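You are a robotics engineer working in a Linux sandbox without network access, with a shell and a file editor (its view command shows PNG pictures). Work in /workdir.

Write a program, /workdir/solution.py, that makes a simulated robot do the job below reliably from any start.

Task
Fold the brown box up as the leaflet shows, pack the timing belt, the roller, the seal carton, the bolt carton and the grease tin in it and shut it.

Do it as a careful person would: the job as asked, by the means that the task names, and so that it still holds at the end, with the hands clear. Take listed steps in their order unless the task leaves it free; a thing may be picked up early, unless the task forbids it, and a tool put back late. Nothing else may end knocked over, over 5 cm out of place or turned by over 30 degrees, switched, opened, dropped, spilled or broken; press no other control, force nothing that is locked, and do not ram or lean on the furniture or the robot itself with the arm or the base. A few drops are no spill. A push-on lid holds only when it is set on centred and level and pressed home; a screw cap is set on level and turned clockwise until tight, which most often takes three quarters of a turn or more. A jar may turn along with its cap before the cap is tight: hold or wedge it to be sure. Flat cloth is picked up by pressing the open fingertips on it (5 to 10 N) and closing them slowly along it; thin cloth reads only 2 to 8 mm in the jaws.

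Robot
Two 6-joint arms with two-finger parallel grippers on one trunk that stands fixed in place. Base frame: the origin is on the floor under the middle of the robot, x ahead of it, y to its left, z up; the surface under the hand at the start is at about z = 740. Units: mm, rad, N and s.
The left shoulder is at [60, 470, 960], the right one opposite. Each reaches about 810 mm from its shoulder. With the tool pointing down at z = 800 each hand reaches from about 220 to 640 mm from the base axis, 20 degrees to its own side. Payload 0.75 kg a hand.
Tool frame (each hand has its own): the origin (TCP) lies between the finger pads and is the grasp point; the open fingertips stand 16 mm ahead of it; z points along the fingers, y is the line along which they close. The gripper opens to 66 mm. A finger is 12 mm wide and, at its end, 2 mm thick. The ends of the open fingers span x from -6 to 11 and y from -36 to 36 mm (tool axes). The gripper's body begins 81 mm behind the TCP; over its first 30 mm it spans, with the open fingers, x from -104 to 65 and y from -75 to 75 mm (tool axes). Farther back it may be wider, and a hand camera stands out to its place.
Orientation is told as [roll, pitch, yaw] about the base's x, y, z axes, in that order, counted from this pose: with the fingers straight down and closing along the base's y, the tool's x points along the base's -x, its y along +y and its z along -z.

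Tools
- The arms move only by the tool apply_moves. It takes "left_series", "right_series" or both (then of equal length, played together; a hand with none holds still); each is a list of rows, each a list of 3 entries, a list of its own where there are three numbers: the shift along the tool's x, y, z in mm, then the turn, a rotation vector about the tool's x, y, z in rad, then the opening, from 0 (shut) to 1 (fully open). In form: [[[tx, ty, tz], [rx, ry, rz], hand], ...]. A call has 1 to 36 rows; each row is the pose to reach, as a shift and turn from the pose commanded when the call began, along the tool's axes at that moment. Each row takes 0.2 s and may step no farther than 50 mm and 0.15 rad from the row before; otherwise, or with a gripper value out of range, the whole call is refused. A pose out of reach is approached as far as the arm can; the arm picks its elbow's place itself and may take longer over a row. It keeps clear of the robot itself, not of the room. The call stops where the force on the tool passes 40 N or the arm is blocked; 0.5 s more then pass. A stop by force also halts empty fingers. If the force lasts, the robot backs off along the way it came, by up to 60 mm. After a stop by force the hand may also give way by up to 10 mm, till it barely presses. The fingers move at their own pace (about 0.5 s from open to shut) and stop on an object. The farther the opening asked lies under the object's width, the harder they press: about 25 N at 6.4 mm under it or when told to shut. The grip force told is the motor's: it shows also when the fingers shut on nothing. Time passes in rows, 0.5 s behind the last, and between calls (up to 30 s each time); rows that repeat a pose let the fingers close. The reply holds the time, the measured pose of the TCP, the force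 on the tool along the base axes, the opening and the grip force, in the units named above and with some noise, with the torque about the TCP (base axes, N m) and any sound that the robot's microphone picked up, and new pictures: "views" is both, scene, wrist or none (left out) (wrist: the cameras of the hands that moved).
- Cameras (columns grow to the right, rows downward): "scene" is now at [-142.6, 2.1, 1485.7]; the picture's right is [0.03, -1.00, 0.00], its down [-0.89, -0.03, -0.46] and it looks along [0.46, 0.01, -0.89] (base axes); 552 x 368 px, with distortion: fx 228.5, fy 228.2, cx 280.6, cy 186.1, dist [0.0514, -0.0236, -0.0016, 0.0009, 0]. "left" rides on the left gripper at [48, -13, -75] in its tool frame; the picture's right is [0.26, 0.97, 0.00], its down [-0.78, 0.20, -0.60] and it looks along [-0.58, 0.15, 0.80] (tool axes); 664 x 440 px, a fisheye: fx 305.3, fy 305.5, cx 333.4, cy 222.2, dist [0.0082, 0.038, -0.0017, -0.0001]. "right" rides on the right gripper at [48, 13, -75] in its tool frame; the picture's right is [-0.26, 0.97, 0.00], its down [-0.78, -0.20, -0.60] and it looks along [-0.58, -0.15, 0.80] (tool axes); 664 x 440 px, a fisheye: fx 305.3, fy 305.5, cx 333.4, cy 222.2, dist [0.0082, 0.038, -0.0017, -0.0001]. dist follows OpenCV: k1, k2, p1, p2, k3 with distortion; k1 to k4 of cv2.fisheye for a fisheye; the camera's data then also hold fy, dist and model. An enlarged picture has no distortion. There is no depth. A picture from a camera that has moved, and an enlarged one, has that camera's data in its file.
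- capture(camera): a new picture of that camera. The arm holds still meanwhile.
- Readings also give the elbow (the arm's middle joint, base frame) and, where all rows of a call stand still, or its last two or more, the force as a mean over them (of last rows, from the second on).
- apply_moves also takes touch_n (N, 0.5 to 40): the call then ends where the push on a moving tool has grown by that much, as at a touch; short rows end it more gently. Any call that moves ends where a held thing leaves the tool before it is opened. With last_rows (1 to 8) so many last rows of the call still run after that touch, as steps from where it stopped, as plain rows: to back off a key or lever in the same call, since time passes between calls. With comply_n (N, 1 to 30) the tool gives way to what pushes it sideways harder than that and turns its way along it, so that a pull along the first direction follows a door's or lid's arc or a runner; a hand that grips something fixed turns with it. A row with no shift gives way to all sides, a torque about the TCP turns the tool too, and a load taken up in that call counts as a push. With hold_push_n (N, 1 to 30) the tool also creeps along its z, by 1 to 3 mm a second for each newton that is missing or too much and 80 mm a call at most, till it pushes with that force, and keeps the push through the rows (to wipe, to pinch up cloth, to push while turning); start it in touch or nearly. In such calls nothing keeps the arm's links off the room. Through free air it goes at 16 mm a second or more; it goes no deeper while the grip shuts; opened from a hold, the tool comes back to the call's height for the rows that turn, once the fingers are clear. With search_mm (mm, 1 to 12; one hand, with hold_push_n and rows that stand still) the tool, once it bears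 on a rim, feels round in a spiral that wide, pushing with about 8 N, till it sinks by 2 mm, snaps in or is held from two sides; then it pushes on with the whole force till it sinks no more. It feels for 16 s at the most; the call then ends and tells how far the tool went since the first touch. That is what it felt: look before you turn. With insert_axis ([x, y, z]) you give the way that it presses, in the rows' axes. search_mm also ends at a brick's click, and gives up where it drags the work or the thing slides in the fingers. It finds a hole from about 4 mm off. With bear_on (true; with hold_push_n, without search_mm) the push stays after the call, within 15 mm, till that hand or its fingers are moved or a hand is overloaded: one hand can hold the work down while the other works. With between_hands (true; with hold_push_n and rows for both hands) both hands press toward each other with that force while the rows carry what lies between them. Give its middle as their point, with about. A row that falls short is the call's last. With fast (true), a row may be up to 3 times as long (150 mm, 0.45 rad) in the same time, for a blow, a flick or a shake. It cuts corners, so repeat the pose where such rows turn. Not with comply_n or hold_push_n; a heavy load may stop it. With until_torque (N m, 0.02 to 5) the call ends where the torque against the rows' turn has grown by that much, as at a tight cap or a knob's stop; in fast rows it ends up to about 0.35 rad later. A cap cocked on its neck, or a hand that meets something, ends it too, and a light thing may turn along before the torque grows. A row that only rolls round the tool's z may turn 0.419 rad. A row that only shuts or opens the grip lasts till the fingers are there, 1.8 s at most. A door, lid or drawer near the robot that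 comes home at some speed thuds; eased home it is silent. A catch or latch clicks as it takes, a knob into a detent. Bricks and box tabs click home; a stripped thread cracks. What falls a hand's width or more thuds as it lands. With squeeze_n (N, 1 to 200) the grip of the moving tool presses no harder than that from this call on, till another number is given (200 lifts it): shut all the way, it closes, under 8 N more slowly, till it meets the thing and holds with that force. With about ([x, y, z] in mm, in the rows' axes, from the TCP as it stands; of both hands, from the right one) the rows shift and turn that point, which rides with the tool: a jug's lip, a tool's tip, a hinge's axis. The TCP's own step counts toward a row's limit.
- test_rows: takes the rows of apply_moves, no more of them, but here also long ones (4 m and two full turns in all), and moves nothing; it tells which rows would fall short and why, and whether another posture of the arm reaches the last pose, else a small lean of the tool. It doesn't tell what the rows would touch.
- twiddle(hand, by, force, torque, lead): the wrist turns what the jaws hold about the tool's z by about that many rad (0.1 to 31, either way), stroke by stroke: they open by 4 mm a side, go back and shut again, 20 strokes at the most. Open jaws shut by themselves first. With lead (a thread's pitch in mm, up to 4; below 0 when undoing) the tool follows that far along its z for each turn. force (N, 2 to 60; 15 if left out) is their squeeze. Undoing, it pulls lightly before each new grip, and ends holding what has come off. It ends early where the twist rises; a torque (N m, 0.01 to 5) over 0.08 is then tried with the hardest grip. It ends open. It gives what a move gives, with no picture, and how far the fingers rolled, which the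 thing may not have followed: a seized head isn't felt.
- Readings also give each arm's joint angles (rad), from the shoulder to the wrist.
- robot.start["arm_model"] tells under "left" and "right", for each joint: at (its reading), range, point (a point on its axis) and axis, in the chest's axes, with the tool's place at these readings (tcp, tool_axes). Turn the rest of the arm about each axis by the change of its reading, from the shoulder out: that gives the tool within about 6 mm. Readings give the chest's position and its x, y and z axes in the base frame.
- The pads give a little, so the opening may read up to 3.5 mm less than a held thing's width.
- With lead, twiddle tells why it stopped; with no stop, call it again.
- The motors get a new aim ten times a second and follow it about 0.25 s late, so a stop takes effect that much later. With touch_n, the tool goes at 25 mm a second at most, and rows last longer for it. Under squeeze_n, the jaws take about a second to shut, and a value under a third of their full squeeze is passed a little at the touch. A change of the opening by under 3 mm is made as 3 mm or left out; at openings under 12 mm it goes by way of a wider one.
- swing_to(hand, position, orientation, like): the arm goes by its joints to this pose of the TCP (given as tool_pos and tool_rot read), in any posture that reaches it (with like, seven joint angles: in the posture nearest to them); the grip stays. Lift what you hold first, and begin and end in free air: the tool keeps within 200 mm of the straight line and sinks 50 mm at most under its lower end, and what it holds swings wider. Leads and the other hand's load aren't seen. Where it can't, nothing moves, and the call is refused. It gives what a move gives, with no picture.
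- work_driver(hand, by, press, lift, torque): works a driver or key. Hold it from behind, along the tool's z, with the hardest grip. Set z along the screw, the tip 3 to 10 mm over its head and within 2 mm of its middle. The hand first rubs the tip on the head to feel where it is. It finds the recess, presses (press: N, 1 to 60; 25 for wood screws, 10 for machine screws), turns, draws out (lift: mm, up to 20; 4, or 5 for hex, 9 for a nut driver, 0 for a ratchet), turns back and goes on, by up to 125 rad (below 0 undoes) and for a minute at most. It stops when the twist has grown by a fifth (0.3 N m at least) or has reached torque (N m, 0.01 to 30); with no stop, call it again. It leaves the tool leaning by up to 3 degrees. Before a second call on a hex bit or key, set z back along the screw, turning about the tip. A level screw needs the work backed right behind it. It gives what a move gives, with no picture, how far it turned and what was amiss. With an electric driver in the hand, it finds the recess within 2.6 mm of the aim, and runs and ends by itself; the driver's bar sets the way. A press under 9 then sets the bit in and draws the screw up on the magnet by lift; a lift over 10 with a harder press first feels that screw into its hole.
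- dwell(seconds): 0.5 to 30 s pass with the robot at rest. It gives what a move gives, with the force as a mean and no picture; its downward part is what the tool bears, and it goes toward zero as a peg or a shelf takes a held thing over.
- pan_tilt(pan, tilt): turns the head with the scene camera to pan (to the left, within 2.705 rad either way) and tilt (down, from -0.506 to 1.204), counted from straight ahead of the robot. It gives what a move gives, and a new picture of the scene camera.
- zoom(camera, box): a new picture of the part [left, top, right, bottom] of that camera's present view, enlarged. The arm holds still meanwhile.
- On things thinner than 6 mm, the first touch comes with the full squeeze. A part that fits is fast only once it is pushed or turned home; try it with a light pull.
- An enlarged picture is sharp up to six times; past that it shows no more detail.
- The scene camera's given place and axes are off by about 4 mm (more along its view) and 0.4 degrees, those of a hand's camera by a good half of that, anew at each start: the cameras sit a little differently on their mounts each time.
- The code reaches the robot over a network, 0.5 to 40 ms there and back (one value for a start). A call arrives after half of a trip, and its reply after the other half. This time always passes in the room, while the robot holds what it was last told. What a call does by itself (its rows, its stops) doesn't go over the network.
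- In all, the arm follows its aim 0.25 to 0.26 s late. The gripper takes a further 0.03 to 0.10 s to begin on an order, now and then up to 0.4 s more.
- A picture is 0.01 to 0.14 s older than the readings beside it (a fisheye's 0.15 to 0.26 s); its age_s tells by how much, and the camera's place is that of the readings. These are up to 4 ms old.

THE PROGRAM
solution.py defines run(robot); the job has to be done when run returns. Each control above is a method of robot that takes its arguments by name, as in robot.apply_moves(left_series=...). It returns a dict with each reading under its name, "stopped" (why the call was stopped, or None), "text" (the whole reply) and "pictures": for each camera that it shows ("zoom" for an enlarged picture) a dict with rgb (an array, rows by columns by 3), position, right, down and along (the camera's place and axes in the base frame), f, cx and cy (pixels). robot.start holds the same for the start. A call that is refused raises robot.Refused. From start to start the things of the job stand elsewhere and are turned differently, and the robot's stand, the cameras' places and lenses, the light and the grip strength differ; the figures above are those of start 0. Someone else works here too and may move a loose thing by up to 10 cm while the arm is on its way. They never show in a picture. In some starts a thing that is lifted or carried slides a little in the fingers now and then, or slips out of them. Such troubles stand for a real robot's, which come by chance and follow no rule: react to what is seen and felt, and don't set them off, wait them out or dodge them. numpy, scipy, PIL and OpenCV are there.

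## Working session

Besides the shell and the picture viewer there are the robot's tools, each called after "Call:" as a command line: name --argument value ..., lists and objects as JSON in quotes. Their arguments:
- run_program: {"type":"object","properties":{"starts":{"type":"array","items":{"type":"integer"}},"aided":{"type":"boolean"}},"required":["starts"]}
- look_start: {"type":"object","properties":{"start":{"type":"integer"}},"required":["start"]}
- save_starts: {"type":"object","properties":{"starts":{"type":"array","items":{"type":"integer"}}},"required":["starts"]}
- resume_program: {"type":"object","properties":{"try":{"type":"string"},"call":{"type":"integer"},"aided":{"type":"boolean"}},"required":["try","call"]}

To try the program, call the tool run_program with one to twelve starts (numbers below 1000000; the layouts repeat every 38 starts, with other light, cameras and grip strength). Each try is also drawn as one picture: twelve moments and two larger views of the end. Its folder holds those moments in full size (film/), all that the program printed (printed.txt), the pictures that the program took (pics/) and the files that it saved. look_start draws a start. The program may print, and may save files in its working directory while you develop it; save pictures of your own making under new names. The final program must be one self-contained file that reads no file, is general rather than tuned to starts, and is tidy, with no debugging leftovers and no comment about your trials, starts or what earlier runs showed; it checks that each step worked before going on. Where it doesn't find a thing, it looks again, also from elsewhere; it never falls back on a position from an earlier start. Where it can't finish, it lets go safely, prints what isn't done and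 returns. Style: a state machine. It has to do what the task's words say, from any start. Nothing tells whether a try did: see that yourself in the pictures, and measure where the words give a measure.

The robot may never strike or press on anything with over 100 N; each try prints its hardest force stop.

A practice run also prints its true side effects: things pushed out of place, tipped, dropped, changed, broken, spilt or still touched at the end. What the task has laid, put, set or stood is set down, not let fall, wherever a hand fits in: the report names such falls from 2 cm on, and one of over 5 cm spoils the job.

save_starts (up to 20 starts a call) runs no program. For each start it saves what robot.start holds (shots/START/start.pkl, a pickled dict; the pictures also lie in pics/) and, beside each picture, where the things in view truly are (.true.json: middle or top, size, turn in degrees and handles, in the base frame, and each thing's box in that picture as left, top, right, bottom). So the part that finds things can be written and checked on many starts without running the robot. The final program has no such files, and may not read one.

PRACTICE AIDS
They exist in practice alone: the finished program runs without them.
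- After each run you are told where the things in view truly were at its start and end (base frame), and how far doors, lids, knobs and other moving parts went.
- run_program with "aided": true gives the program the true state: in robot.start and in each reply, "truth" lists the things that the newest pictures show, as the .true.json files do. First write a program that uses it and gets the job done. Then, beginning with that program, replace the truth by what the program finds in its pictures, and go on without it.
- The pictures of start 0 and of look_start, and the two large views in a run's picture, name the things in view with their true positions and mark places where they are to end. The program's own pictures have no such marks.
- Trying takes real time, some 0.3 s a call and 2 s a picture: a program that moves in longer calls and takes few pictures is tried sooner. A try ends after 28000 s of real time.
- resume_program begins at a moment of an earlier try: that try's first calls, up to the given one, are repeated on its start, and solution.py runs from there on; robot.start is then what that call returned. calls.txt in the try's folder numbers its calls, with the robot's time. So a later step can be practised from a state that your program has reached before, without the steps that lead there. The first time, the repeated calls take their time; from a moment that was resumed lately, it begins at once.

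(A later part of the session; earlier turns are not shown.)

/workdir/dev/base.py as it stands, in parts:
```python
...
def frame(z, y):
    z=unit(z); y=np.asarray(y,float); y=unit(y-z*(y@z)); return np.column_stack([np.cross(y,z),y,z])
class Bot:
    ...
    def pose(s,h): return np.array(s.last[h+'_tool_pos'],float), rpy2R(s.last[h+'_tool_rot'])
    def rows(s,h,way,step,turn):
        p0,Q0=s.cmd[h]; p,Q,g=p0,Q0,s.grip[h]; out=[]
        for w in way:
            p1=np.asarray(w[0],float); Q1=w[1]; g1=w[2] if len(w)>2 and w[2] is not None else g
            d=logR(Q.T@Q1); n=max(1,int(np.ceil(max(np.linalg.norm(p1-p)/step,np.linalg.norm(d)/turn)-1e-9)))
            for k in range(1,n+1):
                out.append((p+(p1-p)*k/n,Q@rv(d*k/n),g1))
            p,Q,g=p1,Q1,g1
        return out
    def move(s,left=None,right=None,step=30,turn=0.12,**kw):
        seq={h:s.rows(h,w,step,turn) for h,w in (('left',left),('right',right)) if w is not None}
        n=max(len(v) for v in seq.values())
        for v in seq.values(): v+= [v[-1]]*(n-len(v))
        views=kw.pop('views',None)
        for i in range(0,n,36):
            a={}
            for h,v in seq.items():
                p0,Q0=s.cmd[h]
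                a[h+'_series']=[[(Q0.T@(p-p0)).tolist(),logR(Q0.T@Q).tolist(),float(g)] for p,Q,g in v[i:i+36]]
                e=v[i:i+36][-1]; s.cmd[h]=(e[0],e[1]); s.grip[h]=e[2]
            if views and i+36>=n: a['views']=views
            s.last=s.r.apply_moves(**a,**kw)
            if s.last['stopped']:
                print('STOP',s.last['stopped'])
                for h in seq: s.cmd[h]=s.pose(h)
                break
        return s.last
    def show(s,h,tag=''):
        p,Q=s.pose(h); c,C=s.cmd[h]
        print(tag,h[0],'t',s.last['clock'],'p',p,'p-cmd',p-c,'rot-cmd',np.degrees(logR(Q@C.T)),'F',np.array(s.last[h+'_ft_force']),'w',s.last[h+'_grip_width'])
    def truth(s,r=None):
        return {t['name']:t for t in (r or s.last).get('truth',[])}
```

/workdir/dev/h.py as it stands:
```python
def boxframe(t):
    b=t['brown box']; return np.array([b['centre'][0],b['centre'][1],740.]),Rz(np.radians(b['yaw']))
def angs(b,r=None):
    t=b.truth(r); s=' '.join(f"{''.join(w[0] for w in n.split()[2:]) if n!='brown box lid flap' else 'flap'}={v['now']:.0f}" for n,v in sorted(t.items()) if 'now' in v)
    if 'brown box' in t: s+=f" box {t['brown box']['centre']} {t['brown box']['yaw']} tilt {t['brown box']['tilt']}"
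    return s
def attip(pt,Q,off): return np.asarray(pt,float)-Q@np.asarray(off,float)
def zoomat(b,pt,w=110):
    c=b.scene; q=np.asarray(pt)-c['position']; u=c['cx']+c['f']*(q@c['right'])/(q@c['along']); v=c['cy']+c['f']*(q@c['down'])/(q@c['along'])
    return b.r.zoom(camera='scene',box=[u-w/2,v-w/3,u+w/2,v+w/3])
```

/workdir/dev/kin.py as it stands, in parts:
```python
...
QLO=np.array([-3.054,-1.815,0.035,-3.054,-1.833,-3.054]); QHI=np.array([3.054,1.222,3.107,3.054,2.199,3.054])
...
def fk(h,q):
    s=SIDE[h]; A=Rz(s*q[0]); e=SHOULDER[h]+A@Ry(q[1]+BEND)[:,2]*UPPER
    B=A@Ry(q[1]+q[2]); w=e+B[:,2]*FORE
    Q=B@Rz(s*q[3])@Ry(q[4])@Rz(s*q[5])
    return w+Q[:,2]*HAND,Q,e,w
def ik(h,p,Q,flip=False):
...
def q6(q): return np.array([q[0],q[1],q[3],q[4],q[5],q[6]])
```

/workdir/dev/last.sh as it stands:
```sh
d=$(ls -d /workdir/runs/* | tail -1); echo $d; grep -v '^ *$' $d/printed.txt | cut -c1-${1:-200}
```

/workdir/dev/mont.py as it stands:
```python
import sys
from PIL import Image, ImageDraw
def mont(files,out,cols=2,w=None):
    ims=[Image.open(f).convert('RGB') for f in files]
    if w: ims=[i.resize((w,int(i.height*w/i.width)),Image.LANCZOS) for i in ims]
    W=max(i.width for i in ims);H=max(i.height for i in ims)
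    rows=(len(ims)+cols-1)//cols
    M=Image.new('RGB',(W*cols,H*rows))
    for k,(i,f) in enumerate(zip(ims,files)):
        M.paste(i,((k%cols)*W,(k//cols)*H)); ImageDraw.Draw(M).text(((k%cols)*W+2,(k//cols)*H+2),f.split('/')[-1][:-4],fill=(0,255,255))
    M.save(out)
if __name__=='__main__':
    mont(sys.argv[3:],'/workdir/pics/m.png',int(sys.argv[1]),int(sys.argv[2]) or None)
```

```bash
cd /workdir; sh dev/last.sh; d=$(ls -d runs/* | tail -1); python3 dev/mont.py 3 500 $(ls $d/pics/*.png | grep -v 000_)
```

```text
/workdir/runs/006_start0
[ 0.9  0.9  1.3  1.1  0.2 -1.3] None
 l t 5.0 p [422.  -62.  774.3] p-cmd [-3.2  0.4  1.2] rot-cmd [ 0.1  0.2 -0.2] F [-1.7  2.6  2.5] w 0.0
 r t 5.0 p [ 506.4 -200.6  803.9] p-cmd [-10.2   5.6  12.8] rot-cmd [ 2.6 -2.7  9.5] F [-3.  -0.5  1.2] w 66.1
10 l t 5.8 p [421.6 -61.5 764. ] p-cmd [-3.6  0.9  0.9] rot-cmd [ 0.2  0.3 -0.3] F [-3.   2.2  3.1] w 0.0
10 r t 5.8 p [ 505.7 -200.9  791.7] p-cmd [-10.9   5.3  10.6] rot-cmd [ 2.3 -2.2  9.4] F [-5.2 -2.6  1. ] w 66.1
5 l t 6.5 p [423.3 -64.1 762.3] p-cmd [-1.9 -1.7  4.2] rot-cmd [-0.1  0.1 -0.2] F [-2.6  3.9  5.6] w 0.0
5 r t 6.5 p [ 506.9 -200.3  786.5] p-cmd [-9.7  5.9 10.4] rot-cmd [ 2.5 -2.6  9.5] F [1.6 0.1 1.4] w 66.1
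0 l t 7.2 p [424.4 -65.4 762.2] p-cmd [-0.8 -3.   9.1] rot-cmd [-0.6 -0.1 -0.3] F [-3.2  4.4  8. ] w 0.0
0 r t 7.2 p [ 507.8 -199.8  784.5] p-cmd [-8.8  6.4 13.4] rot-cmd [ 2.6 -2.7  9.5] F [0.5 0.3 1.4] w 66.1
-5 l t 7.9 p [426.5 -67.2 762.4] p-cmd [ 1.3 -4.8 14.3] rot-cmd [-1.1 -0.6 -0.2] F [-2.1  1.1  8.5] w 0.0
-5 r t 7.9 p [ 506.3 -200.3  778.4] p-cmd [-10.3   5.9  12.3] rot-cmd [ 2.5 -2.6  9.4] F [0.4 0.7 1.6] w 66.1
-10 l t 8.6 p [428.7 -70.2 762.2] p-cmd [ 3.5 -7.8 19.1] rot-cmd [-1.5 -0.8  0. ] F [-2.2  2.1 11.6] w 0.0
-10 r t 8.6 p [ 506.3 -200.2  774. ] p-cmd [-10.3   6.   12.9] rot-cmd [ 2.6 -2.6  9.2] F [1.3 0.6 1.4] w 66.1
-15 l t 9.3 p [429.9 -71.7 761.9] p-cmd [ 4.7 -9.3 23.8] rot-cmd [-1.7 -1.1 -0.2] F [-0.6  1.7 14.4] w 0.0
-15 r t 9.3 p [ 506.3 -200.2  773.8] p-cmd [-10.3   6.   12.7] rot-cmd [ 2.5 -2.6  9.2] F [0.7 0.8 1. ] w 66.1
155 r t 10.1 p [ 503.2 -201.4  772. ] p-cmd [-6.5  3.6  7.9] rot-cmd [ 2.6 -2.6  9.1] F [9.8 4.4 3.8] w 66.1
bw=0 fw=0 lbe=0 ls=0 l=-0 rbe=0 rfe=0 rs=-0 wt=-0 box [388.0, -143.0, 741.0] -10.0 tilt 0
150 r t 10.8 p [ 499.2 -202.6  772.1] p-cmd [-5.6  1.5  8. ] rot-cmd [ 2.6 -2.8  8.9] F [9.3 3.1 3.9] w 66.1
bw=0 fw=-0 lbe=0 ls=0 l=-0 rbe=0 rfe=0 rs=-0 wt=-0 box [388.0, -143.0, 741.0] -10.0 tilt 0
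145 r t 11.5 p [ 494.3 -203.9  772.1] p-cmd [-5.6 -0.7  8. ] rot-cmd [ 2.6 -2.8  8.9] F [8.4 3.1 3.5] w 66.1
bw=0 fw=-0 lbe=0 ls=0 l=-0 rbe=0 rfe=0 rs=-0 wt=-0 box [388.0, -143.0, 741.0] -10.0 tilt 0
140 r t 12.2 p [ 490.5 -204.4  772.2] p-cmd [-4.4 -2.   8.1] rot-cmd [ 2.4 -2.8  8.7] F [8.7 2.5 6. ] w 66.1
bw=0 fw=-0 lbe=0 ls=0 l=-0 rbe=0 rfe=0 rs=-0 wt=-0 box [388.0, -143.0, 741.0] -10.0 tilt 0
135 r t 12.9 p [ 485.7 -204.9  772.2] p-cmd [-4.3 -3.4  8.1] rot-cmd [ 2.4 -2.9  8.7] F [8.7 2.8 5.3] w 66.1
bw=0 fw=-0 iw=-0 lbe=0 l=-0 rbe=0 rfe=0 rs=-0 wt=-0 box [388.0, -143.0, 741.0] -10.0 tilt 0
130 r t 13.6 p [ 481.9 -205.2  772. ] p-cmd [-3.2 -4.6  7.9] rot-cmd [ 2.4 -2.9  8.7] F [8.8 3.6 5. ] w 66.1
bw=0 fw=-0 iw=-0 lbe=0 l=-0 rbe=0 rfe=0 rs=-0 wt=-0 box [388.0, -143.0, 741.0] -10.0 tilt 0
0 r t 14.4 p [ 478.3 -205.3  772.6] p-cmd [-6.8 -4.7  1.5] rot-cmd [ 2.2 -2.5  8.8] F [6.9 2.3 1.1] w 66.1
bw=0 fw=-0 iw=-0 lbe=0 l=-0 rbe=0 rfe=0 rs=0 wt=-0 box [388.0, -143.0, 741.0] -10.0 tilt 0
5 r t 15.1 p [ 473.9 -202.3  773.2] p-cmd [-11.2  -1.7  -2.9] rot-cmd [ 2.  -1.9  9.4] F [ 4.7  3.  -1.9] w 66.1
bw=0 fw=-0 iw=-0 lbe=0 l=-0 rbe=0 rfe=0 rs=0 wt=-0 box [388.0, -143.0, 741.0] -10.0 tilt 0
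10 r t 15.8 p [ 472.9 -203.   776. ] p-cmd [-12.2  -2.4  -5.1] rot-cmd [ 1.9 -1.6  9.4] F [ 4.8  1.8 -2.5] w 66.1
bw=0 fw=-0 iw=-0 lbe=0 l=-0 rbe=0 rfe=0 rs=0 wt=-0 box [388.0, -143.0, 741.0] -10.0 tilt 0
15 r t 16.5 p [ 473.  -202.6  781.9] p-cmd [-12.1  -2.   -4.2] rot-cmd [ 2.  -1.8  9.4] F [ 5.7  3.3 -1.7] w 66.1
bw=0 fw=-0 iw=-0 lbe=0 l=-0 rbe=0 rfe=0 rs=0 wt=-0 box [388.0, -143.0, 741.0] -10.0 tilt 0
20 r t 17.2 p [ 473.  -202.9  787. ] p-cmd [-12.1  -2.3  -4.1] rot-cmd [ 2.  -1.7  9.5] F [ 6.   3.6 -2. ] w 66.1
bw=0 fw=-0 iw=-0 lbe=0 l=-0 rbe=0 rfe=0 rs=0 wt=-0 box [388.0, -143.0, 741.0] -10.0 tilt 0
bw=0 fw=-0 iw=-0 lbe=0 l=-0 rbe=0 rfe=0 rs=0 wt=-0 box [388.0, -143.0, 741.0] -10.0 tilt 0
```

View /workdir/pics/m.png

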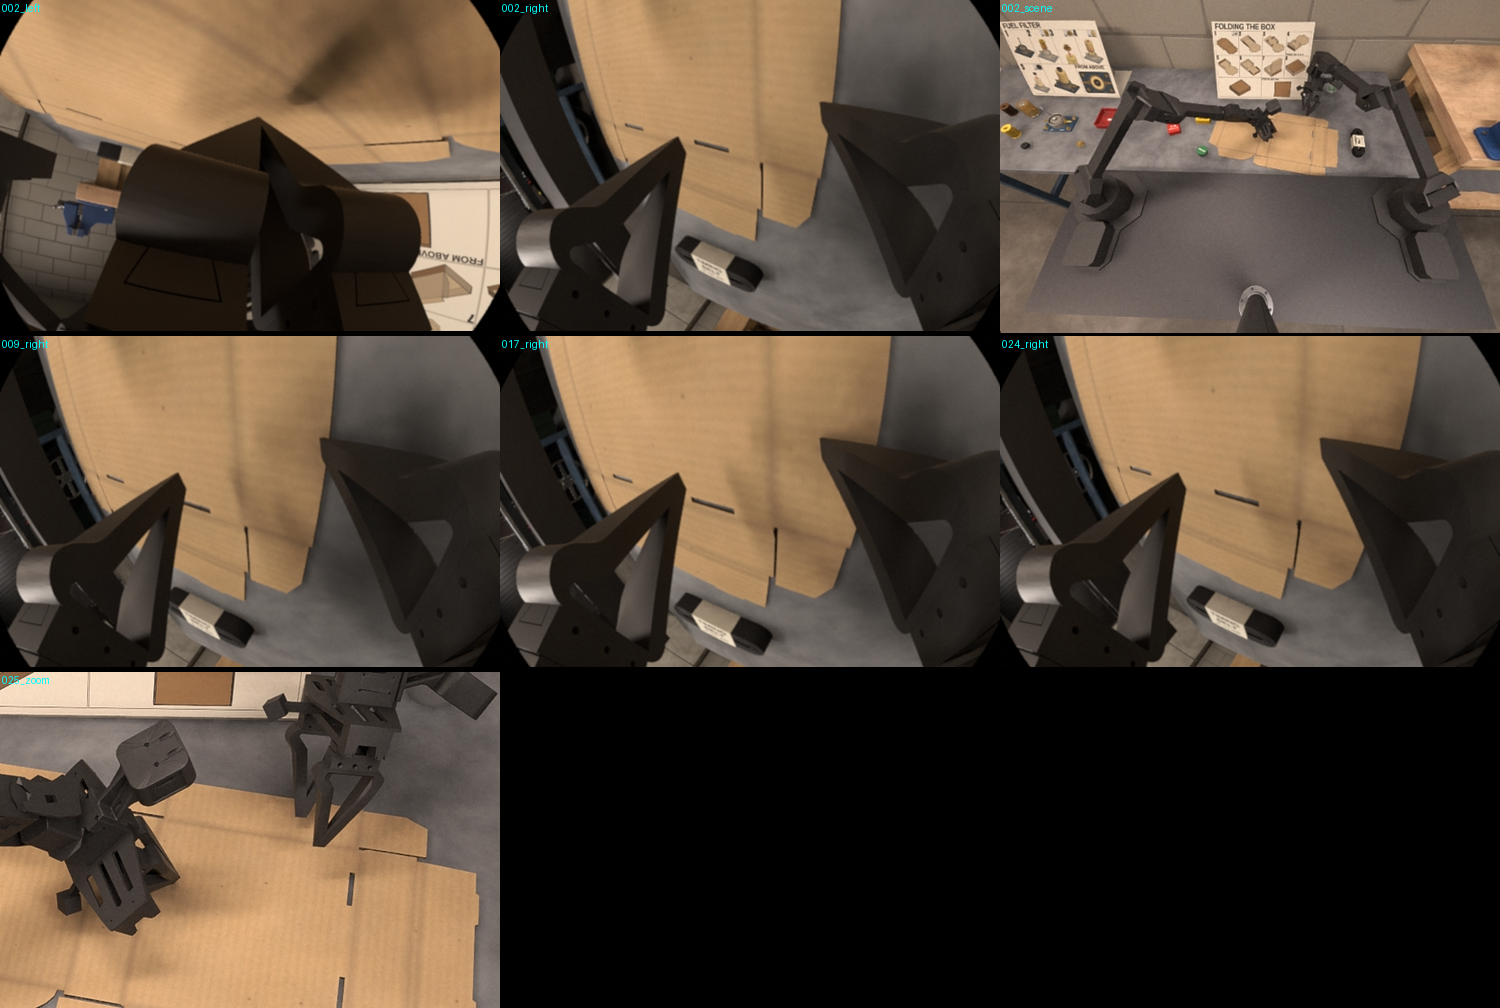

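```bash
cd /workdir; cat > dev/e3.py <<'EOF'
def run(robot):
    b=Bot(robot); o,B=boxframe(b.truth()); b.scene=robot.start['pictures']['scene']
    W=lambda *p:o+B@np.array(p,float)
    t=np.radians(45); zl=np.array([0.5*np.sin(t),-0.866*np.sin(t),-np.cos(t)]); QL=frame(zl,[0.866,0.5,0])
    if QL[2,0]>0: QL=frame(zl,[-0.866,-0.5,0])
    C=(2.5,0,16)
    t=np.radians(40); zr=B@np.array([np.sin(t),0.1,-np.cos(t)]); QR=frame(zr,B@[1,0,0]); F=(2.5,-34.5,16)
    print(ik('left',attip(W(-30,70,3),QL,C),QL),ik('right',attip(W(-160,-40,0),QR,F),QR))
    def sh(tag):
        p,Q=b.pose('right'); print(tag,'tip',(p+Q@F-o)@B,'F',np.array(b.last['right_ft_force'])@B,angs(b))
    b.move(left=[(attip(W(-30,70,120),QL,C),QL,0)],right=[(attip(W(-168,-40,120),QR,F),QR,1)])
    b.move(left=[(attip(W(-30,70,15),QL,C),QL,0)],right=[(attip(W(-168,-40,15),QR,F),QR,1)])
    b.last=robot.apply_moves(left_series=[[[0,0,0],[0,0,0],0]]*12,hold_push_n=12,bear_on=True,insert_axis=(QL.T@[0,0,-1]).tolist()); b.show('left'); print(b.last['stopped'],b.last['text'][:300])
    for z in (5,0,-5,-10):
        b.move(right=[(attip(W(-168,-40,z),QR,F),QR,1)]); sh(z)
    b.last=robot.capture(camera='right')
    for x in (160,155,150,145,140,135):
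        b.move(right=[(attip(W(-x,-40,-9),QR,F),QR,1)]); sh(x)
    b.last=robot.capture(camera='right')
    for z in (-4,0,4,8,12,16,20):
        b.move(right=[(attip(W(-135,-40,z),QR,F),QR,1)]); sh(z)
    b.last=robot.capture(camera='right')
    zoomat(b,W(-100,0,0))
    print(' '*2000)
EOF
cat dev/base.py dev/kin.py dev/h.py dev/e3.py > solution.py
```

```text
(no output)
```

Call:
run_program --starts '[3]' --aided true

```text
start 3: the program ran to its end; ended at 20 s after 24 calls; force stops 0; side effects: none; picture: runs/007_start3/film.png
truly, at the start (base frame, mm): brown box middle [471.0, -46.0, 741.0], turned -5.0 degrees; timing belt middle [647.0, -276.0, 753.0], turned -160.0 degrees; brown box inside top [471.0, -44.0, 743.0], turned -5.0 degrees; roller middle [495.0, -353.0, 753.0], turned -121.0 degrees; seal carton middle [696.0, 361.0, 751.0], turned 65.0 degrees; bolt carton middle [570.0, 406.0, 752.0], turned -100.0 degrees; grease tin middle [358.0, 323.0, 752.0], turned 149.0 degrees; brown box left front ear middle [336.0, -152.0, 741.0], turned to -0.0 degrees (shut 90.0, open 0.0); brown box left side middle [346.0, -35.0, 741.0], turned to 0.0 degrees (shut 90.0, open 0.0); brown box left back ear middle [355.0, 80.0, 741.0], turned to 0.0 degrees (shut 90.0, open 0.0); brown box left lid wing middle [375.0, 193.0, 741.0], turned to 0.0 degrees (shut 90.0, open 0.0); brown box front wall middle [461.0, -161.0, 741.0], turned to -0.0 degrees (shut 90.0, open 0.0); brown box wall top middle [459.0, -188.0, 741.0], turned to -0.0 degrees (shut 90.0, open 0.0); brown box inner wall middle [456.0, -215.0, 741.0], turned to 0.0 degrees (shut 90.0, open 0.0); brown box back wall middle [480.0, 70.0, 741.0], turned to -0.0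 degrees (shut 90.0, open 0.0); brown box lid middle [490.0, 180.0, 741.0], turned to 0.0 degrees (shut 90.0, open 0.0)
truly, at the end (base frame, mm): brown box middle [471.0, -46.0, 741.0], turned -5.0 degrees; timing belt middle [647.0, -276.0, 753.0], turned -160.0 degrees; brown box inside top [471.0, -44.0, 743.0], turned -5.0 degrees; roller middle [495.0, -353.0, 753.0], turned -121.0 degrees; seal carton middle [696.0, 361.0, 751.0], turned 65.0 degrees; bolt carton middle [570.0, 406.0, 752.0], turned -100.0 degrees; grease tin middle [358.0, 323.0, 752.0], turned 149.0 degrees; brown box back wall middle [480.0, 70.0, 741.0], turned to -0.0 degrees (shut 90.0, open 0.0); brown box left back ear middle [355.0, 80.0, 741.0], turned to 0.0 degrees (shut 90.0, open 0.0); brown box left side middle [346.0, -35.0, 741.0], turned to 0.0 degrees (shut 90.0, open 0.0); brown box lid middle [490.0, 180.0, 741.0], turned to 0.0 degrees (shut 90.0, open 0.0); brown box right back ear middle [605.0, 59.0, 741.0], turned to 0.0 degrees (shut 90.0, open 0.0); brown box left lid wing middle [375.0, 193.0, 741.0], turned to 0.0 degrees (shut 90.0, open 0.0); brown box left front ear middle [336.0, -152.0, 741.0], turned to -0.0 degrees (shut 90.0, open 0.0); brown box right side middle [596.0, -56.0, 741.0], turned to 0.0 degrees (shut 90.0, open 0.0); brown box front wall middle [461.0, -161.0, 741.0], turned to -0.0 degrees (shut 90.0, open 0.0)
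truly, parts that move: brown box left front ear turns from 90 (shut) to 0 (open) degrees: -0 at the start, -0 to -0 on the way, -0 at the end; brown box left side turns from 90 (shut) to 0 (open) degrees: 0 at the start, 0 to 0 on the way, 0 at the end; brown box left back ear turns from 90 (shut) to 0 (open) degrees: 0 at the start, 0 to 0 on the way, 0 at the end; brown box left lid wing turns from 90 (shut) to 0 (open) degrees: 0 at the start, 0 to 0 on the way, 0 at the end; brown box front wall turns from 90 (shut) to 0 (open) degrees: -0 at the start, -0 to -0 on the way, -0 at the end; brown box wall top turns from 90 (shut) to 0 (open) degrees: -0 at the start, -0 to -0 on the way, -0 at the end; brown box inner wall turns from 90 (shut) to 0 (open) degrees: 0 at the start, 0 to 0 on the way, 0 at the end; brown box back wall turns from 90 (shut) to 0 (open) degrees: -0 at the start, -0 to -0 on the way, -0 at the end
0 fw=-0 lbe=0 lfe=-0 llw=0 ls=0 l=0 rbe=0 rs=0 box [471.0, -46.0, 741.0] -5.0 tilt 0
12 tip [-137.3  -54.   124.6] F [ 0.  -0.3 -2.4] bw=-0 fw=-0 lbe=0 lfe=-0 llw=0 ls=0 l=0 rbe=0 rs=0 box [471.0, -46.0, 741.0] -5.0 tilt 0
16 tip [-136.7  -53.3  128.4] F [-0.4 -0.3 -2.9] bw=-0 fw=-0 lbe=0 lfe=-0 llw=0 ls=0 l=0 rbe=0 rs=0 box [471.0, -46.0, 741.0] -5.0 tilt 0
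20 tip [-136.2  -51.8  132.8] F [ 0.7 -0.2 -2.3] bw=-0 fw=-0 lbe=0 lfe=-0 llw=0 ls=0 l=0 rbe=0 rs=0 box [471.0, -46.0, 741.0] -5.0 tilt 0
```

```bash
cd /workdir; sh dev/last.sh; d=$(ls -d runs/* | tail -1); python3 dev/mont.py 2 500 $(ls $d/pics/*.png | grep -v 000_)
```

```text
/workdir/runs/007_start3
[ 0.8  0.8  1.7  2.   0.2 -2.2] [ 1.2  0.6  1.9 -1.2  0.7 -2.4]
 l t 7.2 p [442.8  33.6 791. ] p-cmd [ 0.4 -1.  22.9] rot-cmd [-0.2 -0.3 -0.1] F [-0.8  0.6  1.9] w 0.0
None clock: 7.2
left_tool_pos: [442.8, 33.6, 791.0]
left_tool_rot: [0.005, -0.791, -1.052]
left_ft_force: [-0.8, 0.6, 1.9]
left_mean force: [-0.02, 0.4, 1.17]
left_still pressing with: 12
left_ft_torque: [-0.06, 0.02, -0.06]
left_grip_width: 0.0
left_grasp_force: 16.2
left_joint angles: [0.789, 0.698, 0.
5 tip [-166.8  -59.   133.1] F [0.6 1.  2.4] bw=-0 fw=-0 lbe=0 lfe=-0 llw=0 ls=0 l=0 rbe=0 rs=0 box [471.0, -46.0, 741.0] -5.0 tilt 0
0 tip [-166.8  -59.1  133. ] F [-0.   1.3  1.6] bw=-0 fw=-0 lbe=0 lfe=-0 llw=0 ls=0 l=0 rbe=0 rs=0 box [471.0, -46.0, 741.0] -5.0 tilt 0
-5 tip [-165.9  -60.3  129.4] F [0.2 0.6 2.8] bw=-0 fw=-0 lbe=0 lfe=-0 llw=0 ls=0 l=0 rbe=0 rs=0 box [471.0, -46.0, 741.0] -5.0 tilt 0
-10 tip [-166.8  -60.7  125.6] F [0.9 0.4 2.8] bw=-0 fw=-0 lbe=0 lfe=-0 llw=0 ls=0 l=0 rbe=0 rs=0 box [471.0, -46.0, 741.0] -5.0 tilt 0
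160 tip [-160.8  -62.7  120.2] F [-0.3 -2.3  1. ] bw=-0 fw=-0 lbe=0 lfe=-0 llw=0 ls=0 l=0 rbe=0 rs=0 box [471.0, -46.0, 741.0] -5.0 tilt 0
155 tip [-156.8  -61.9  119.2] F [-1.3 -3.4  0.8] bw=-0 fw=-0 lbe=0 lfe=-0 llw=0 ls=0 l=0 rbe=0 rs=0 box [471.0, -46.0, 741.0] -5.0 tilt 0
150 tip [-151.8  -60.9  118.2] F [-1.3 -2.8  0.2] bw=-0 fw=-0 lbe=0 lfe=-0 llw=0 ls=0 l=0 rbe=0 rs=0 box [471.0, -46.0, 741.0] -5.0 tilt 0
145 tip [-146.4  -58.9  117.4] F [-0.7 -2.9  0.6] bw=-0 fw=-0 lbe=0 lfe=-0 llw=0 ls=0 l=0 rbe=0 rs=0 box [471.0, -46.0, 741.0] -5.0 tilt 0
140 tip [-142.4  -57.4  117.1] F [-1.3 -3.8  0.7] bw=-0 fw=-0 lbe=0 lfe=-0 llw=0 ls=0 l=0 rbe=0 rs=0 box [471.0, -46.0, 741.0] -5.0 tilt 0
135 tip [-137.8  -55.4  116.7] F [-1.4 -2.5  1.3] bw=-0 fw=-0 lbe=0 lfe=-0 llw=0 ls=0 l=0 rbe=0 rs=0 box [471.0, -46.0, 741.0] -5.0 tilt 0
-4 tip [-137.2  -53.9  118.9] F [-1.  -2.9  0.3] bw=-0 fw=-0 lbe=0 lfe=-0 llw=0 ls=0 l=0 rbe=0 rs=0 box [471.0, -46.0, 741.0] -5.0 tilt 0
0 tip [-137.   -54.2  119.8] F [-0.4 -1.9 -0.3] bw=-0 fw=-0 lbe=0 lfe=-0 llw=0 ls=0 l=0 rbe=0 rs=0 box [471.0, -46.0, 741.0] -5.0 tilt 0
4 tip [-137.2  -53.9  121.2] F [-0.3 -0.6 -1.1] bw=-0 fw=-0 lbe=0 lfe=-0 llw=0 ls=0 l=0 rbe=0 rs=0 box [471.0, -46.0, 741.0] -5.0 tilt 0
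8 tip [-137.2  -53.7  122.8] F [ 0.5 -1.3 -2.8] bw=-0 fw=-0 lbe=0 lfe=-0 llw=0 ls=0 l=0 rbe=0 rs=0 box [471.0, -46.0, 741.0] -5.0 tilt 0
12 tip [-137.3  -54.   124.6] F [ 0.  -0.3 -2.4] bw=-0 fw=-0 lbe=0 lfe=-0 llw=0 ls=0 l=0 rbe=0 rs=0 box [471.0, -46.0, 741.0] -5.0 tilt 0
16 tip [-136.7  -53.3  128.4] F [-0.4 -0.3 -2.9] bw=-0 fw=-0 lbe=0 lfe=-0 llw=0 ls=0 l=0 rbe=0 rs=0 box [471.0, -46.0, 741.0] -5.0 tilt 0
20 tip [-136.2  -51.8  132.8] F [ 0.7 -0.2 -2.3] bw=-0 fw=-0 lbe=0 lfe=-0 llw=0 ls=0 l=0 rbe=0 rs=0 box [471.0, -46.0, 741.0] -5.0 tilt 0
```

View /workdir/pics/m.png

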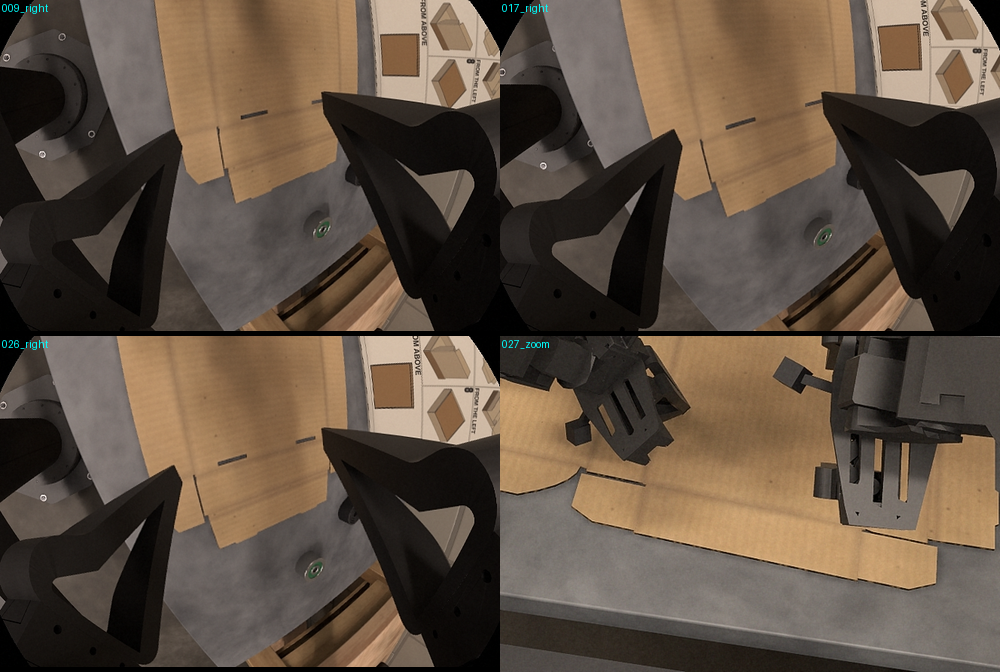

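```bash
cd /workdir; cat runs/007_start3/calls.txt | head -5; python3 - <<'EOF'
import re
s=open('dev/base.py').read()
s=s.replace("""            if s.last['stopped']:
""","""            s.notes()
            if s.last['stopped']:
""")
s=s.replace("""    def show(""","""    def notes(s):
        for l in s.last['text'].split('\\n'):
            if not l.startswith(('clock','left_','right_','chest','head pan','left joints','right joints')): print('   NOTE',l)
    def show(""")
open('dev/base.py','w').write(s)
s=open('dev/e3.py').read()
s=s[:s.index("    b.last=robot.apply_moves")]
s=s.replace("right=[(attip(W(-168,-40,120),QR,F),QR,1)])","right=[(attip(W(-168,-40,120),QR,F),QR,1)]); b.show('left');b.show('right')")
s+="    b.show('left');b.show('right'); print(b.last['text'])\n"
open('dev/e4.py','w').write(s)
EOF
cat dev/base.py dev/kin.py dev/h.py dev/e4.py > solution.py
```

```text
1 3.4 s apply_moves
2 4.3 s apply_moves
3 7.2 s apply_moves
4 8.6 s apply_moves
5 9.3 s apply_moves
```

Call:
run_program --starts '[3]' --aided true

```text
start 3: the program ran to its end; ended at 4 s after 2 calls; force stops 0; side effects: none; picture: runs/008_start3/film.png
truly, at the start (base frame, mm): brown box middle [471.0, -46.0, 741.0], turned -5.0 degrees; timing belt middle [647.0, -276.0, 753.0], turned -160.0 degrees; brown box inside top [471.0, -44.0, 743.0], turned -5.0 degrees; roller middle [495.0, -353.0, 753.0], turned -121.0 degrees; seal carton middle [696.0, 361.0, 751.0], turned 65.0 degrees; bolt carton middle [570.0, 406.0, 752.0], turned -100.0 degrees; grease tin middle [358.0, 323.0, 752.0], turned 149.0 degrees; brown box left front ear middle [336.0, -152.0, 741.0], turned to -0.0 degrees (shut 90.0, open 0.0); brown box left side middle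 [346.0, -35.0, 741.0], turned to 0.0 degrees (shut 90.0, open 0.0); brown box left back ear middle [355.0, 80.0, 741.0], turned to 0.0 degrees (shut 90.0, open 0.0); brown box left lid wing middle [375.0, 193.0, 741.0], turned to 0.0 degrees (shut 90.0, open 0.0); brown box front wall middle [461.0, -161.0, 741.0], turned to -0.0 degrees (shut 90.0, open 0.0); brown box wall top middle [459.0, -188.0, 741.0], turned to -0.0 degrees (shut 90.0, open 0.0); brown box inner wall middle [456.0, -215.0, 741.0], turned to 0.0 degrees (shut 90.0, open 0.0); brown box back wall middle [480.0, 70.0, 741.0], turned to -0.0 degrees (shut 90.0, open 0.0); brown box lid middle [490.0, 180.0, 741.0], turned to 0.0 degrees (shut 90.0, open 0.0)
truly, at the end (base frame, mm): brown box middle [471.0, -46.0, 741.0], turned -5.0 degrees; timing belt middle [647.0, -276.0, 753.0], turned -160.0 degrees; brown box inside top [471.0, -44.0, 743.0], turned -5.0 degrees; roller middle [495.0, -353.0, 753.0], turned -121.0 degrees; seal carton middle [696.0, 361.0, 751.0], turned 65.0 degrees; bolt carton middle [570.0, 406.0, 752.0], turned -100.0 degrees; grease tin middle [358.0, 323.0, 752.0], turned 149.0 degrees; brown box back wall middle [480.0, 70.0, 741.0], turned to -0.0 degrees (shut 90.0, open 0.0); brown box left back ear middle [355.0, 80.0, 741.0], turned to 0.0 degrees (shut 90.0, open 0.0); brown box left side middle [346.0, -35.0, 741.0], turned to 0.0 degrees (shut 90.0, open 0.0); brown box left front ear middle [336.0, -152.0, 741.0], turned to -0.0 degrees (shut 90.0, open 0.0); brown box lid middle [490.0, 180.0, 741.0], turned to 0.0 degrees (shut 90.0, open 0.0); brown box right back ear middle [605.0, 59.0, 741.0], turned to 0.0 degrees (shut 90.0, open 0.0); brown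 box left lid wing middle [375.0, 193.0, 741.0], turned to 0.0 degrees (shut 90.0, open 0.0); brown box right side middle [596.0, -56.0, 741.0], turned to 0.0 degrees (shut 90.0, open 0.0); brown box front wall middle [461.0, -161.0, 741.0], turned to -0.0 degrees (shut 90.0, open 0.0)
truly, parts that move: brown box left front ear turns from 90 (shut) to 0 (open) degrees: -0 at the start, -0 to -0 on the way, -0 at the end; brown box left side turns from 90 (shut) to 0 (open) degrees: 0 at the start, 0 to 0 on the way, 0 at the end; brown box left back ear turns from 90 (shut) to 0 (open) degrees: 0 at the start, 0 to 0 on the way, 0 at the end; brown box left lid wing turns from 90 (shut) to 0 (open) degrees: 0 at the start, 0 to 0 on the way, 0 at the end; brown box front wall turns from 90 (shut) to 0 (open) degrees: -0 at the start, -0 to -0 on the way, -0 at the end; brown box wall top turns from 90 (shut) to 0 (open) degrees: -0 at the start, -0 to -0 on the way, -0 at the end; brown box inner wall turns from 90 (shut) to 0 (open) degrees: 0 at the start, 0 to 0 on the way, 0 at the end; brown box back wall turns from 90 (shut) to 0 (open) degrees: -0 at the start, -0 to -0 on the way, -0 at the end
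[ 0.8  0.8  1.7  2.   0.2 -2.2] [ 1.2  0.6  1.9 -1.2  0.7 -2.4]
   NOTE right hand out of reach, approached as far as the arm can: row 14 (row 14: joint 6 at its end (1 is at the shoulder); short by 6.0 mm and 0.07 rad)
 l t 3.3 p [441.1  34.9 875.4] p-cmd [-1.3  0.3  2.3] rot-cmd [-0.1  0.2 -0.3] F [-2.1  1.3  1.2] w 0.0
 r t 3.3 p [318.4 -90.3 917.9] p-cmd [  2.6 -10.8  24.1] rot-cmd [-7.4  4.5 16.9] F [-1.  -2.5  0.9] w 66.0
   NOTE right hand out of reach, approached as far as the arm can: row 1 (row 1: joint 6 at its end (1 is at the shoulder); short by 19.0 mm and 0.017 rad)
 l t 4.1 p [443.2  32.6 852.7] p-cmd [ 0.8 -2.  84.6] rot-cmd [-0.4 -0.3 -0.6] F [1.  0.4 0.8] w 0.0
 r t 4.1 p [318.3 -89.5 912.7] p-cmd [  2.5 -10.  123.9] rot-cmd [-7.8  4.7 17.2] F [-1.1 -1.6  2.3] w 66.0
clock: 4.1
left_tool_pos: [443.2, 32.6, 852.7]
left_tool_rot: [0.003, -0.794, -1.059]
left_ft_force: [1.0, 0.4, 0.8]
left_ft_torque: [-0.01, 0.03, -0.08]
left_grip_width: 0.0
left_grasp_force: 16.4
left_joint angles: [0.787, 0.562, 0.0, 1.691, 1.035, 0.222, -1.218]
left_elbow: [208.0, 321.0, 1181.9]
right_tool_pos: [318.3, -89.5, 912.7]
right_tool_rot: [0.604, 0.0, -1.363]
right_ft_force: [-1.1, -1.6, 2.3]
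right_ft_torque: [-0.14, -0.05, 0.03]
right_grip_width: 66.0
right_grasp_force: 0.1
right_joint angles: [1.18, 0.25, 0.0, 1.88, -0.726, 0.784, 3.009]
right_elbow: [110.0, -347.9, 1236.1]
right hand out of reach, approached as far as the arm can: row 1 (row 1: joint 6 at its end (1 is at the shoulder); short by 19.0 mm and 0.017 rad)
left joints allow a turn about the tool's z of: [1.745, -4.363]
right joints allow a turn about the tool's z of: [0.0, -6.109]
chest position: [-0.1, -0.1, 959.9]
chest axes: [[1.0, 0.0, 0.0], [0.0, 1.0, 0.0], [0.0, 0.0, 1.0]]
head pan, tilt: [0.164, 0.831]
```

```bash
cd /workdir; cat >> dev/kin.py <<'EOF'
def best_ik(h,p,Q,near=None):
    c=[q for q in (ik(h,p,Q),ik(h,p,Q,True)) if q is not None and np.all(q>QLO+0.02) and np.all(q<QHI-0.02)]
    if not c: return None
    if near is None: return c[0]
    return min(c,key=lambda q:np.abs(q-near).sum())
def jway(b,h,p,Q,g=None):
    q0=q6(b.last[h+'_joint angles']); q1=best_ik(h,p,Q,q0)
    assert q1 is not None,('no ik',h,p)
    n=max(2,int(np.ceil(max(np.abs(q1-q0).sum()/0.2,np.linalg.norm(p-b.cmd[h][0])/35))))
    return [fk(h,q0+(q1-q0)*k/n)[:2]+(g,) for k in range(1,n+1)]
EOF
python3 - <<'EOF'
s=open('dev/e3.py').read()
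s=s.replace("b.move(left=[(attip(W(-30,70,120),QL,C),QL,0)],right=[(attip(W(-168,-40,120),QR,F),QR,1)])","b.move(left=jway(b,'left',attip(W(-30,70,120),QL,C),QL,0),right=jway(b,'right',attip(W(-168,-40,120),QR,F),QR,1),step=50,turn=0.15)")
s=s.replace("; print(b.last['stopped'],b.last['text'][:300])","")
open('dev/e3.py','w').write(s)
s=open('dev/base.py').read()
s=s.replace("if s.last['stopped']:\n","if s.last['stopped'] or 'out of reach' in s.last['text']:\n").replace("/turn)-1e-9","/turn)+1e-6")
open('dev/base.py','w').write(s)
EOF
cat dev/base.py dev/kin.py dev/h.py dev/e3.py > solution.py
```

```text
(no output)
```

Call:
run_program --starts '[3]' --aided true

```text
start 3: the program ran to its end; ended at 26 s after 24 calls; force stops 6, the hardest at 46 N; side effects: kit box is still touched; picture: runs/009_start3/film.png
truly, at the start (base frame, mm): brown box middle [471.0, -46.0, 741.0], turned -5.0 degrees; timing belt middle [647.0, -276.0, 753.0], turned -160.0 degrees; brown box inside top [471.0, -44.0, 743.0], turned -5.0 degrees; roller middle [495.0, -353.0, 753.0], turned -121.0 degrees; seal carton middle [696.0, 361.0, 751.0], turned 65.0 degrees; bolt carton middle [570.0, 406.0, 752.0], turned -100.0 degrees; grease tin middle [358.0, 323.0, 752.0], turned 149.0 degrees; brown box left front ear middle [336.0, -152.0, 741.0], turned to -0.0 degrees (shut 90.0, open 0.0); brown box left side middle [346.0, -35.0, 741.0], turned to 0.0 degrees (shut 90.0, open 0.0); brown box left back ear middle [355.0, 80.0, 741.0], turned to 0.0 degrees (shut 90.0, open 0.0); brown box left lid wing middle [375.0, 193.0, 741.0], turned to 0.0 degrees (shut 90.0, open 0.0); brown box front wall middle [461.0, -161.0, 741.0], turned to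 -0.0 degrees (shut 90.0, open 0.0); brown box wall top middle [459.0, -188.0, 741.0], turned to -0.0 degrees (shut 90.0, open 0.0); brown box inner wall middle [456.0, -215.0, 741.0], turned to 0.0 degrees (shut 90.0, open 0.0); brown box back wall middle [480.0, 70.0, 741.0], turned to -0.0 degrees (shut 90.0, open 0.0); brown box lid middle [490.0, 180.0, 741.0], turned to 0.0 degrees (shut 90.0, open 0.0)
truly, at the end (base frame, mm): brown box middle [479.0, -49.0, 742.0], turned -3.0 degrees; timing belt middle [647.0, -276.0, 753.0], turned -160.0 degrees; brown box inside top [479.0, -47.0, 743.0], turned -3.0 degrees; roller middle [495.0, -353.0, 753.0], turned -121.0 degrees; seal carton middle [696.0, 361.0, 751.0], turned 65.0 degrees; bolt carton middle [570.0, 406.0, 752.0], turned -100.0 degrees; grease tin middle [358.0, 323.0, 752.0], turned 149.0 degrees; brown box back wall middle [486.0, 67.0, 742.0], turned to -0.0 degrees (shut 90.0, open 0.0); brown box left side middle [354.0, -41.0, 742.0], turned to -0.0 degrees (shut 90.0, open 0.0); brown box left front ear middle [347.0, -159.0, 742.0], turned to 0.1 degrees (shut 90.0, open 0.0); brown box left back ear middle [361.0, 74.0, 742.0], turned to 0.0 degrees (shut 90.0, open 0.0); brown box front wall middle [472.0, -164.0, 742.0], turned to 0.0 degrees (shut 90.0, open 0.0); brown box lid middle [493.0, 177.0, 742.0], turned to 0.0 degrees (shut 90.0, open 0.0); brown box right back ear middle [611.0, 59.0, 742.0], turned to 0.0 degrees (shut 90.0, open 0.0); brown box wall top middle [471.0, -192.0, 742.0], turned to -0.0 degrees (shut 90.0, open 0.0); brown box right side middle [605.0, -56.0, 742.0], turned to 0.0 degrees (shut 90.0, open 0.0)
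truly, parts that move: brown box left front ear turns from 90 (shut) to 0 (open) degrees: -0 at the start, -0 to 0.1 on the way, 0.1 at the end; brown box left side turns from 90 (shut) to 0 (open) degrees: 0 at the start, 0 to 0 on the way, -0 at the end; brown box left back ear turns from 90 (shut) to 0 (open) degrees: 0 at the start, 0 to 0 on the way, 0 at the end; brown box left lid wing turns from 90 (shut) to 0 (open) degrees: 0 at the start, 0 to 0 on the way, 0 at the end; brown box front wall turns from 90 (shut) to 0 (open) degrees: -0 at the start, -0 to -0 on the way, 0 at the end; brown box wall top turns from 90 (shut) to 0 (open) degrees: -0 at the start, -0 to -0 on the way, -0 at the end; brown box inner wall turns from 90 (shut) to 0 (open) degrees: 0 at the start, 0 to 0 on the way, 0 at the end; brown box back wall turns from 90 (shut) to 0 (open) degrees: -0 at the start, -0 to -0 on the way, -0 at the end
 tip [-140.9  -43.3    2.2] F [ 0.7  0.1 -2.6] bw=-0 fw=0 lbe=0 lfe=0 ls=-0 l=0 rbe=0 rs=0 wt=-0 box [479.0, -49.0, 742.0] -3.0 tilt 0
   NOTE stops so far: 6, the hardest at 46 N
16 tip [-140.7  -43.     6.2] F [ 0.3  1.1 -2.9] bw=-0 fw=0 lbe=0 lfe=0 ls=-0 l=0 rbe=0 rs=0 wt=-0 box [479.0, -49.0, 742.0] -3.0 tilt 0
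   NOTE stops so far: 6, the hardest at 46 N
20 tip [-139.7  -42.5   11.2] F [ 0.   0.9 -2.9] bw=-0 fw=0 lbe=0 lfe=0 ls=-0 l=0 rbe=0 rs=0 wt=-0 box [479.0, -49.0, 742.0] -3.0 tilt 0
```

```bash
cd /workdir; sh dev/last.sh | sed 's/[a-z]*=-\?0 //g'; d=$(ls -d runs/* | tail -1); python3 dev/mont.py 2 500 $(ls $d/pics/*.png | grep -v 000_)
```

```text
/workdir/runs/009_start3
[ 0.8  0.8  1.7  2.   0.2 -2.2] [ 1.2  0.6  1.9 -1.2  0.7 -2.4]
 l t 11.2 p [448.4  26.9 761.4] p-cmd [ 6.  -7.7 -6.7] rot-cmd [-1.8 -1.3  0.1] F [-1.4  0.7 12.7] w 0.0
5 tip [-166.2  -38.6    9.6] F [-0.1 -0.7  1.6] box [473.0, -48.0, 741.0] -5.0 tilt 0
0 tip [-166.2  -39.2    3.8] F [-0.1 -0.8  1.5] box [473.0, -48.0, 741.0] -5.0 tilt 0
-5 tip [-166.8  -39.9    1.1] F [-4.9 -8.2  9.2] box [473.0, -48.0, 741.0] -5.0 tilt 0
-10 tip [-167.1  -39.5    0.8] F [ -8.3 -13.8  21.3] box [473.0, -48.0, 741.0] -5.0 tilt 0
160 tip [-167.1  -39.4    0.6] F [ -9.9 -15.2  23.3] box [473.0, -48.0, 741.0] -5.0 tilt 0
155 tip [-167.1  -39.2    0.5] F [-15.8 -19.9  26.5] box [473.0, -48.0, 741.0] -5.0 tilt 0
   NOTE stops so far: 1, the hardest at 40 N
   NOTE stopped in row 1 (right hand): the force on the tool passed its limit at 40 N (the readings are from after the stop); the commanded pose is now the measured one
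STOP stopped in row 1 (right hand): the force on the tool passed its limit at 40 N (the readings are from after the stop); the commanded pose is now the measured one
150 tip [-166.8  -39.6    1.1] F [-0.7 -2.1  6.1] box [473.0, -48.0, 741.0] -5.0 tilt 0
   NOTE stops so far: 2, the hardest at 46 N
   NOTE stopped in row 1 (right hand): the force on the tool passed its limit at 46 N (the readings are from after the stop); the commanded pose is now the measured one
STOP stopped in row 1 (right hand): the force on the tool passed its limit at 46 N (the readings are from after the stop); the commanded pose is now the measured one
145 tip [-166.6  -39.4    1.1] F [ 0.  -1.2  5.4] box [473.0, -48.0, 741.0] -5.0 tilt 0
   NOTE stops so far: 3, the hardest at 46 N
   NOTE stopped in row 1 (right hand): the force on the tool passed its limit at 44 N (the readings are from after the stop); the commanded pose is now the measured one
STOP stopped in row 1 (right hand): the force on the tool passed its limit at 44 N (the readings are from after the stop); the commanded pose is now the measured one
140 tip [-166.1  -38.1    1.1] F [ 0.  -1.7  5.8] box [473.0, -48.0, 741.0] -5.0 tilt 0
   NOTE stops so far: 4, the hardest at 46 N
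   NOTE stopped in row 2 (right hand): the force on the tool passed its limit at 40 N (the readings are from after the stop); the commanded pose is now the measured one
STOP stopped in row 2 (right hand): the force on the tool passed its limit at 40 N (the readings are from after the stop); the commanded pose is now the measured one
135 tip [-165.6  -37.7    1. ] F [-0.6 -1.1  5.1] box [473.0, -48.0, 741.0] -5.0 tilt 0
   NOTE stops so far: 5, the hardest at 46 N
   NOTE stopped in row 2 (right hand): the force on the tool passed its limit at 40 N (the readings are from after the stop); the commanded pose is now the measured one
STOP stopped in row 2 (right hand): the force on the tool passed its limit at 40 N (the readings are from after the stop); the commanded pose is now the measured one
-4 tip [-164.8  -36.2    1.5] F [0.7 1.  2.8] box [473.0, -48.0, 741.0] -5.0 tilt 0
   NOTE stops so far: 6, the hardest at 46 N
   NOTE stopped in row 2 (right hand): the force on the tool passed its limit at 40 N (the readings are from after the stop); the commanded pose is now the measured one
STOP stopped in row 2 (right hand): the force on the tool passed its limit at 40 N (the readings are from after the stop); the commanded pose is now the measured one
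0 tip [-157.3  -34.3    1.8] F [ 0.4  0.4 -0.6] box [473.0, -48.0, 741.0] -5.0 tilt 0
   NOTE stops so far: 6, the hardest at 46 N
4 tip [-141.5  -41.1    2.2] F [-0.9 -1.4  0.8] box [479.0, -48.0, 742.0] -4.0 tilt 0
   NOTE stops so far: 6, the hardest at 46 N
8 tip [-141.   -42.     1.9] F [ 0.3  0.2 -1.6] box [479.0, -49.0, 742.0] -3.0 tilt 0
   NOTE stops so far: 6, the hardest at 46 N
12 tip [-140.9  -43.3    2.2] F [ 0.7  0.1 -2.6] box [479.0, -49.0, 742.0] -3.0 tilt 0
   NOTE stops so far: 6, the hardest at 46 N
16 tip [-140.7  -43.     6.2] F [ 0.3  1.1 -2.9] box [479.0, -49.0, 742.0] -3.0 tilt 0
   NOTE stops so far: 6, the hardest at 46 N
20 tip [-139.7  -42.5   11.2] F [ 0.   0.9 -2.9] box [479.0, -49.0, 742.0] -3.0 tilt 0
```

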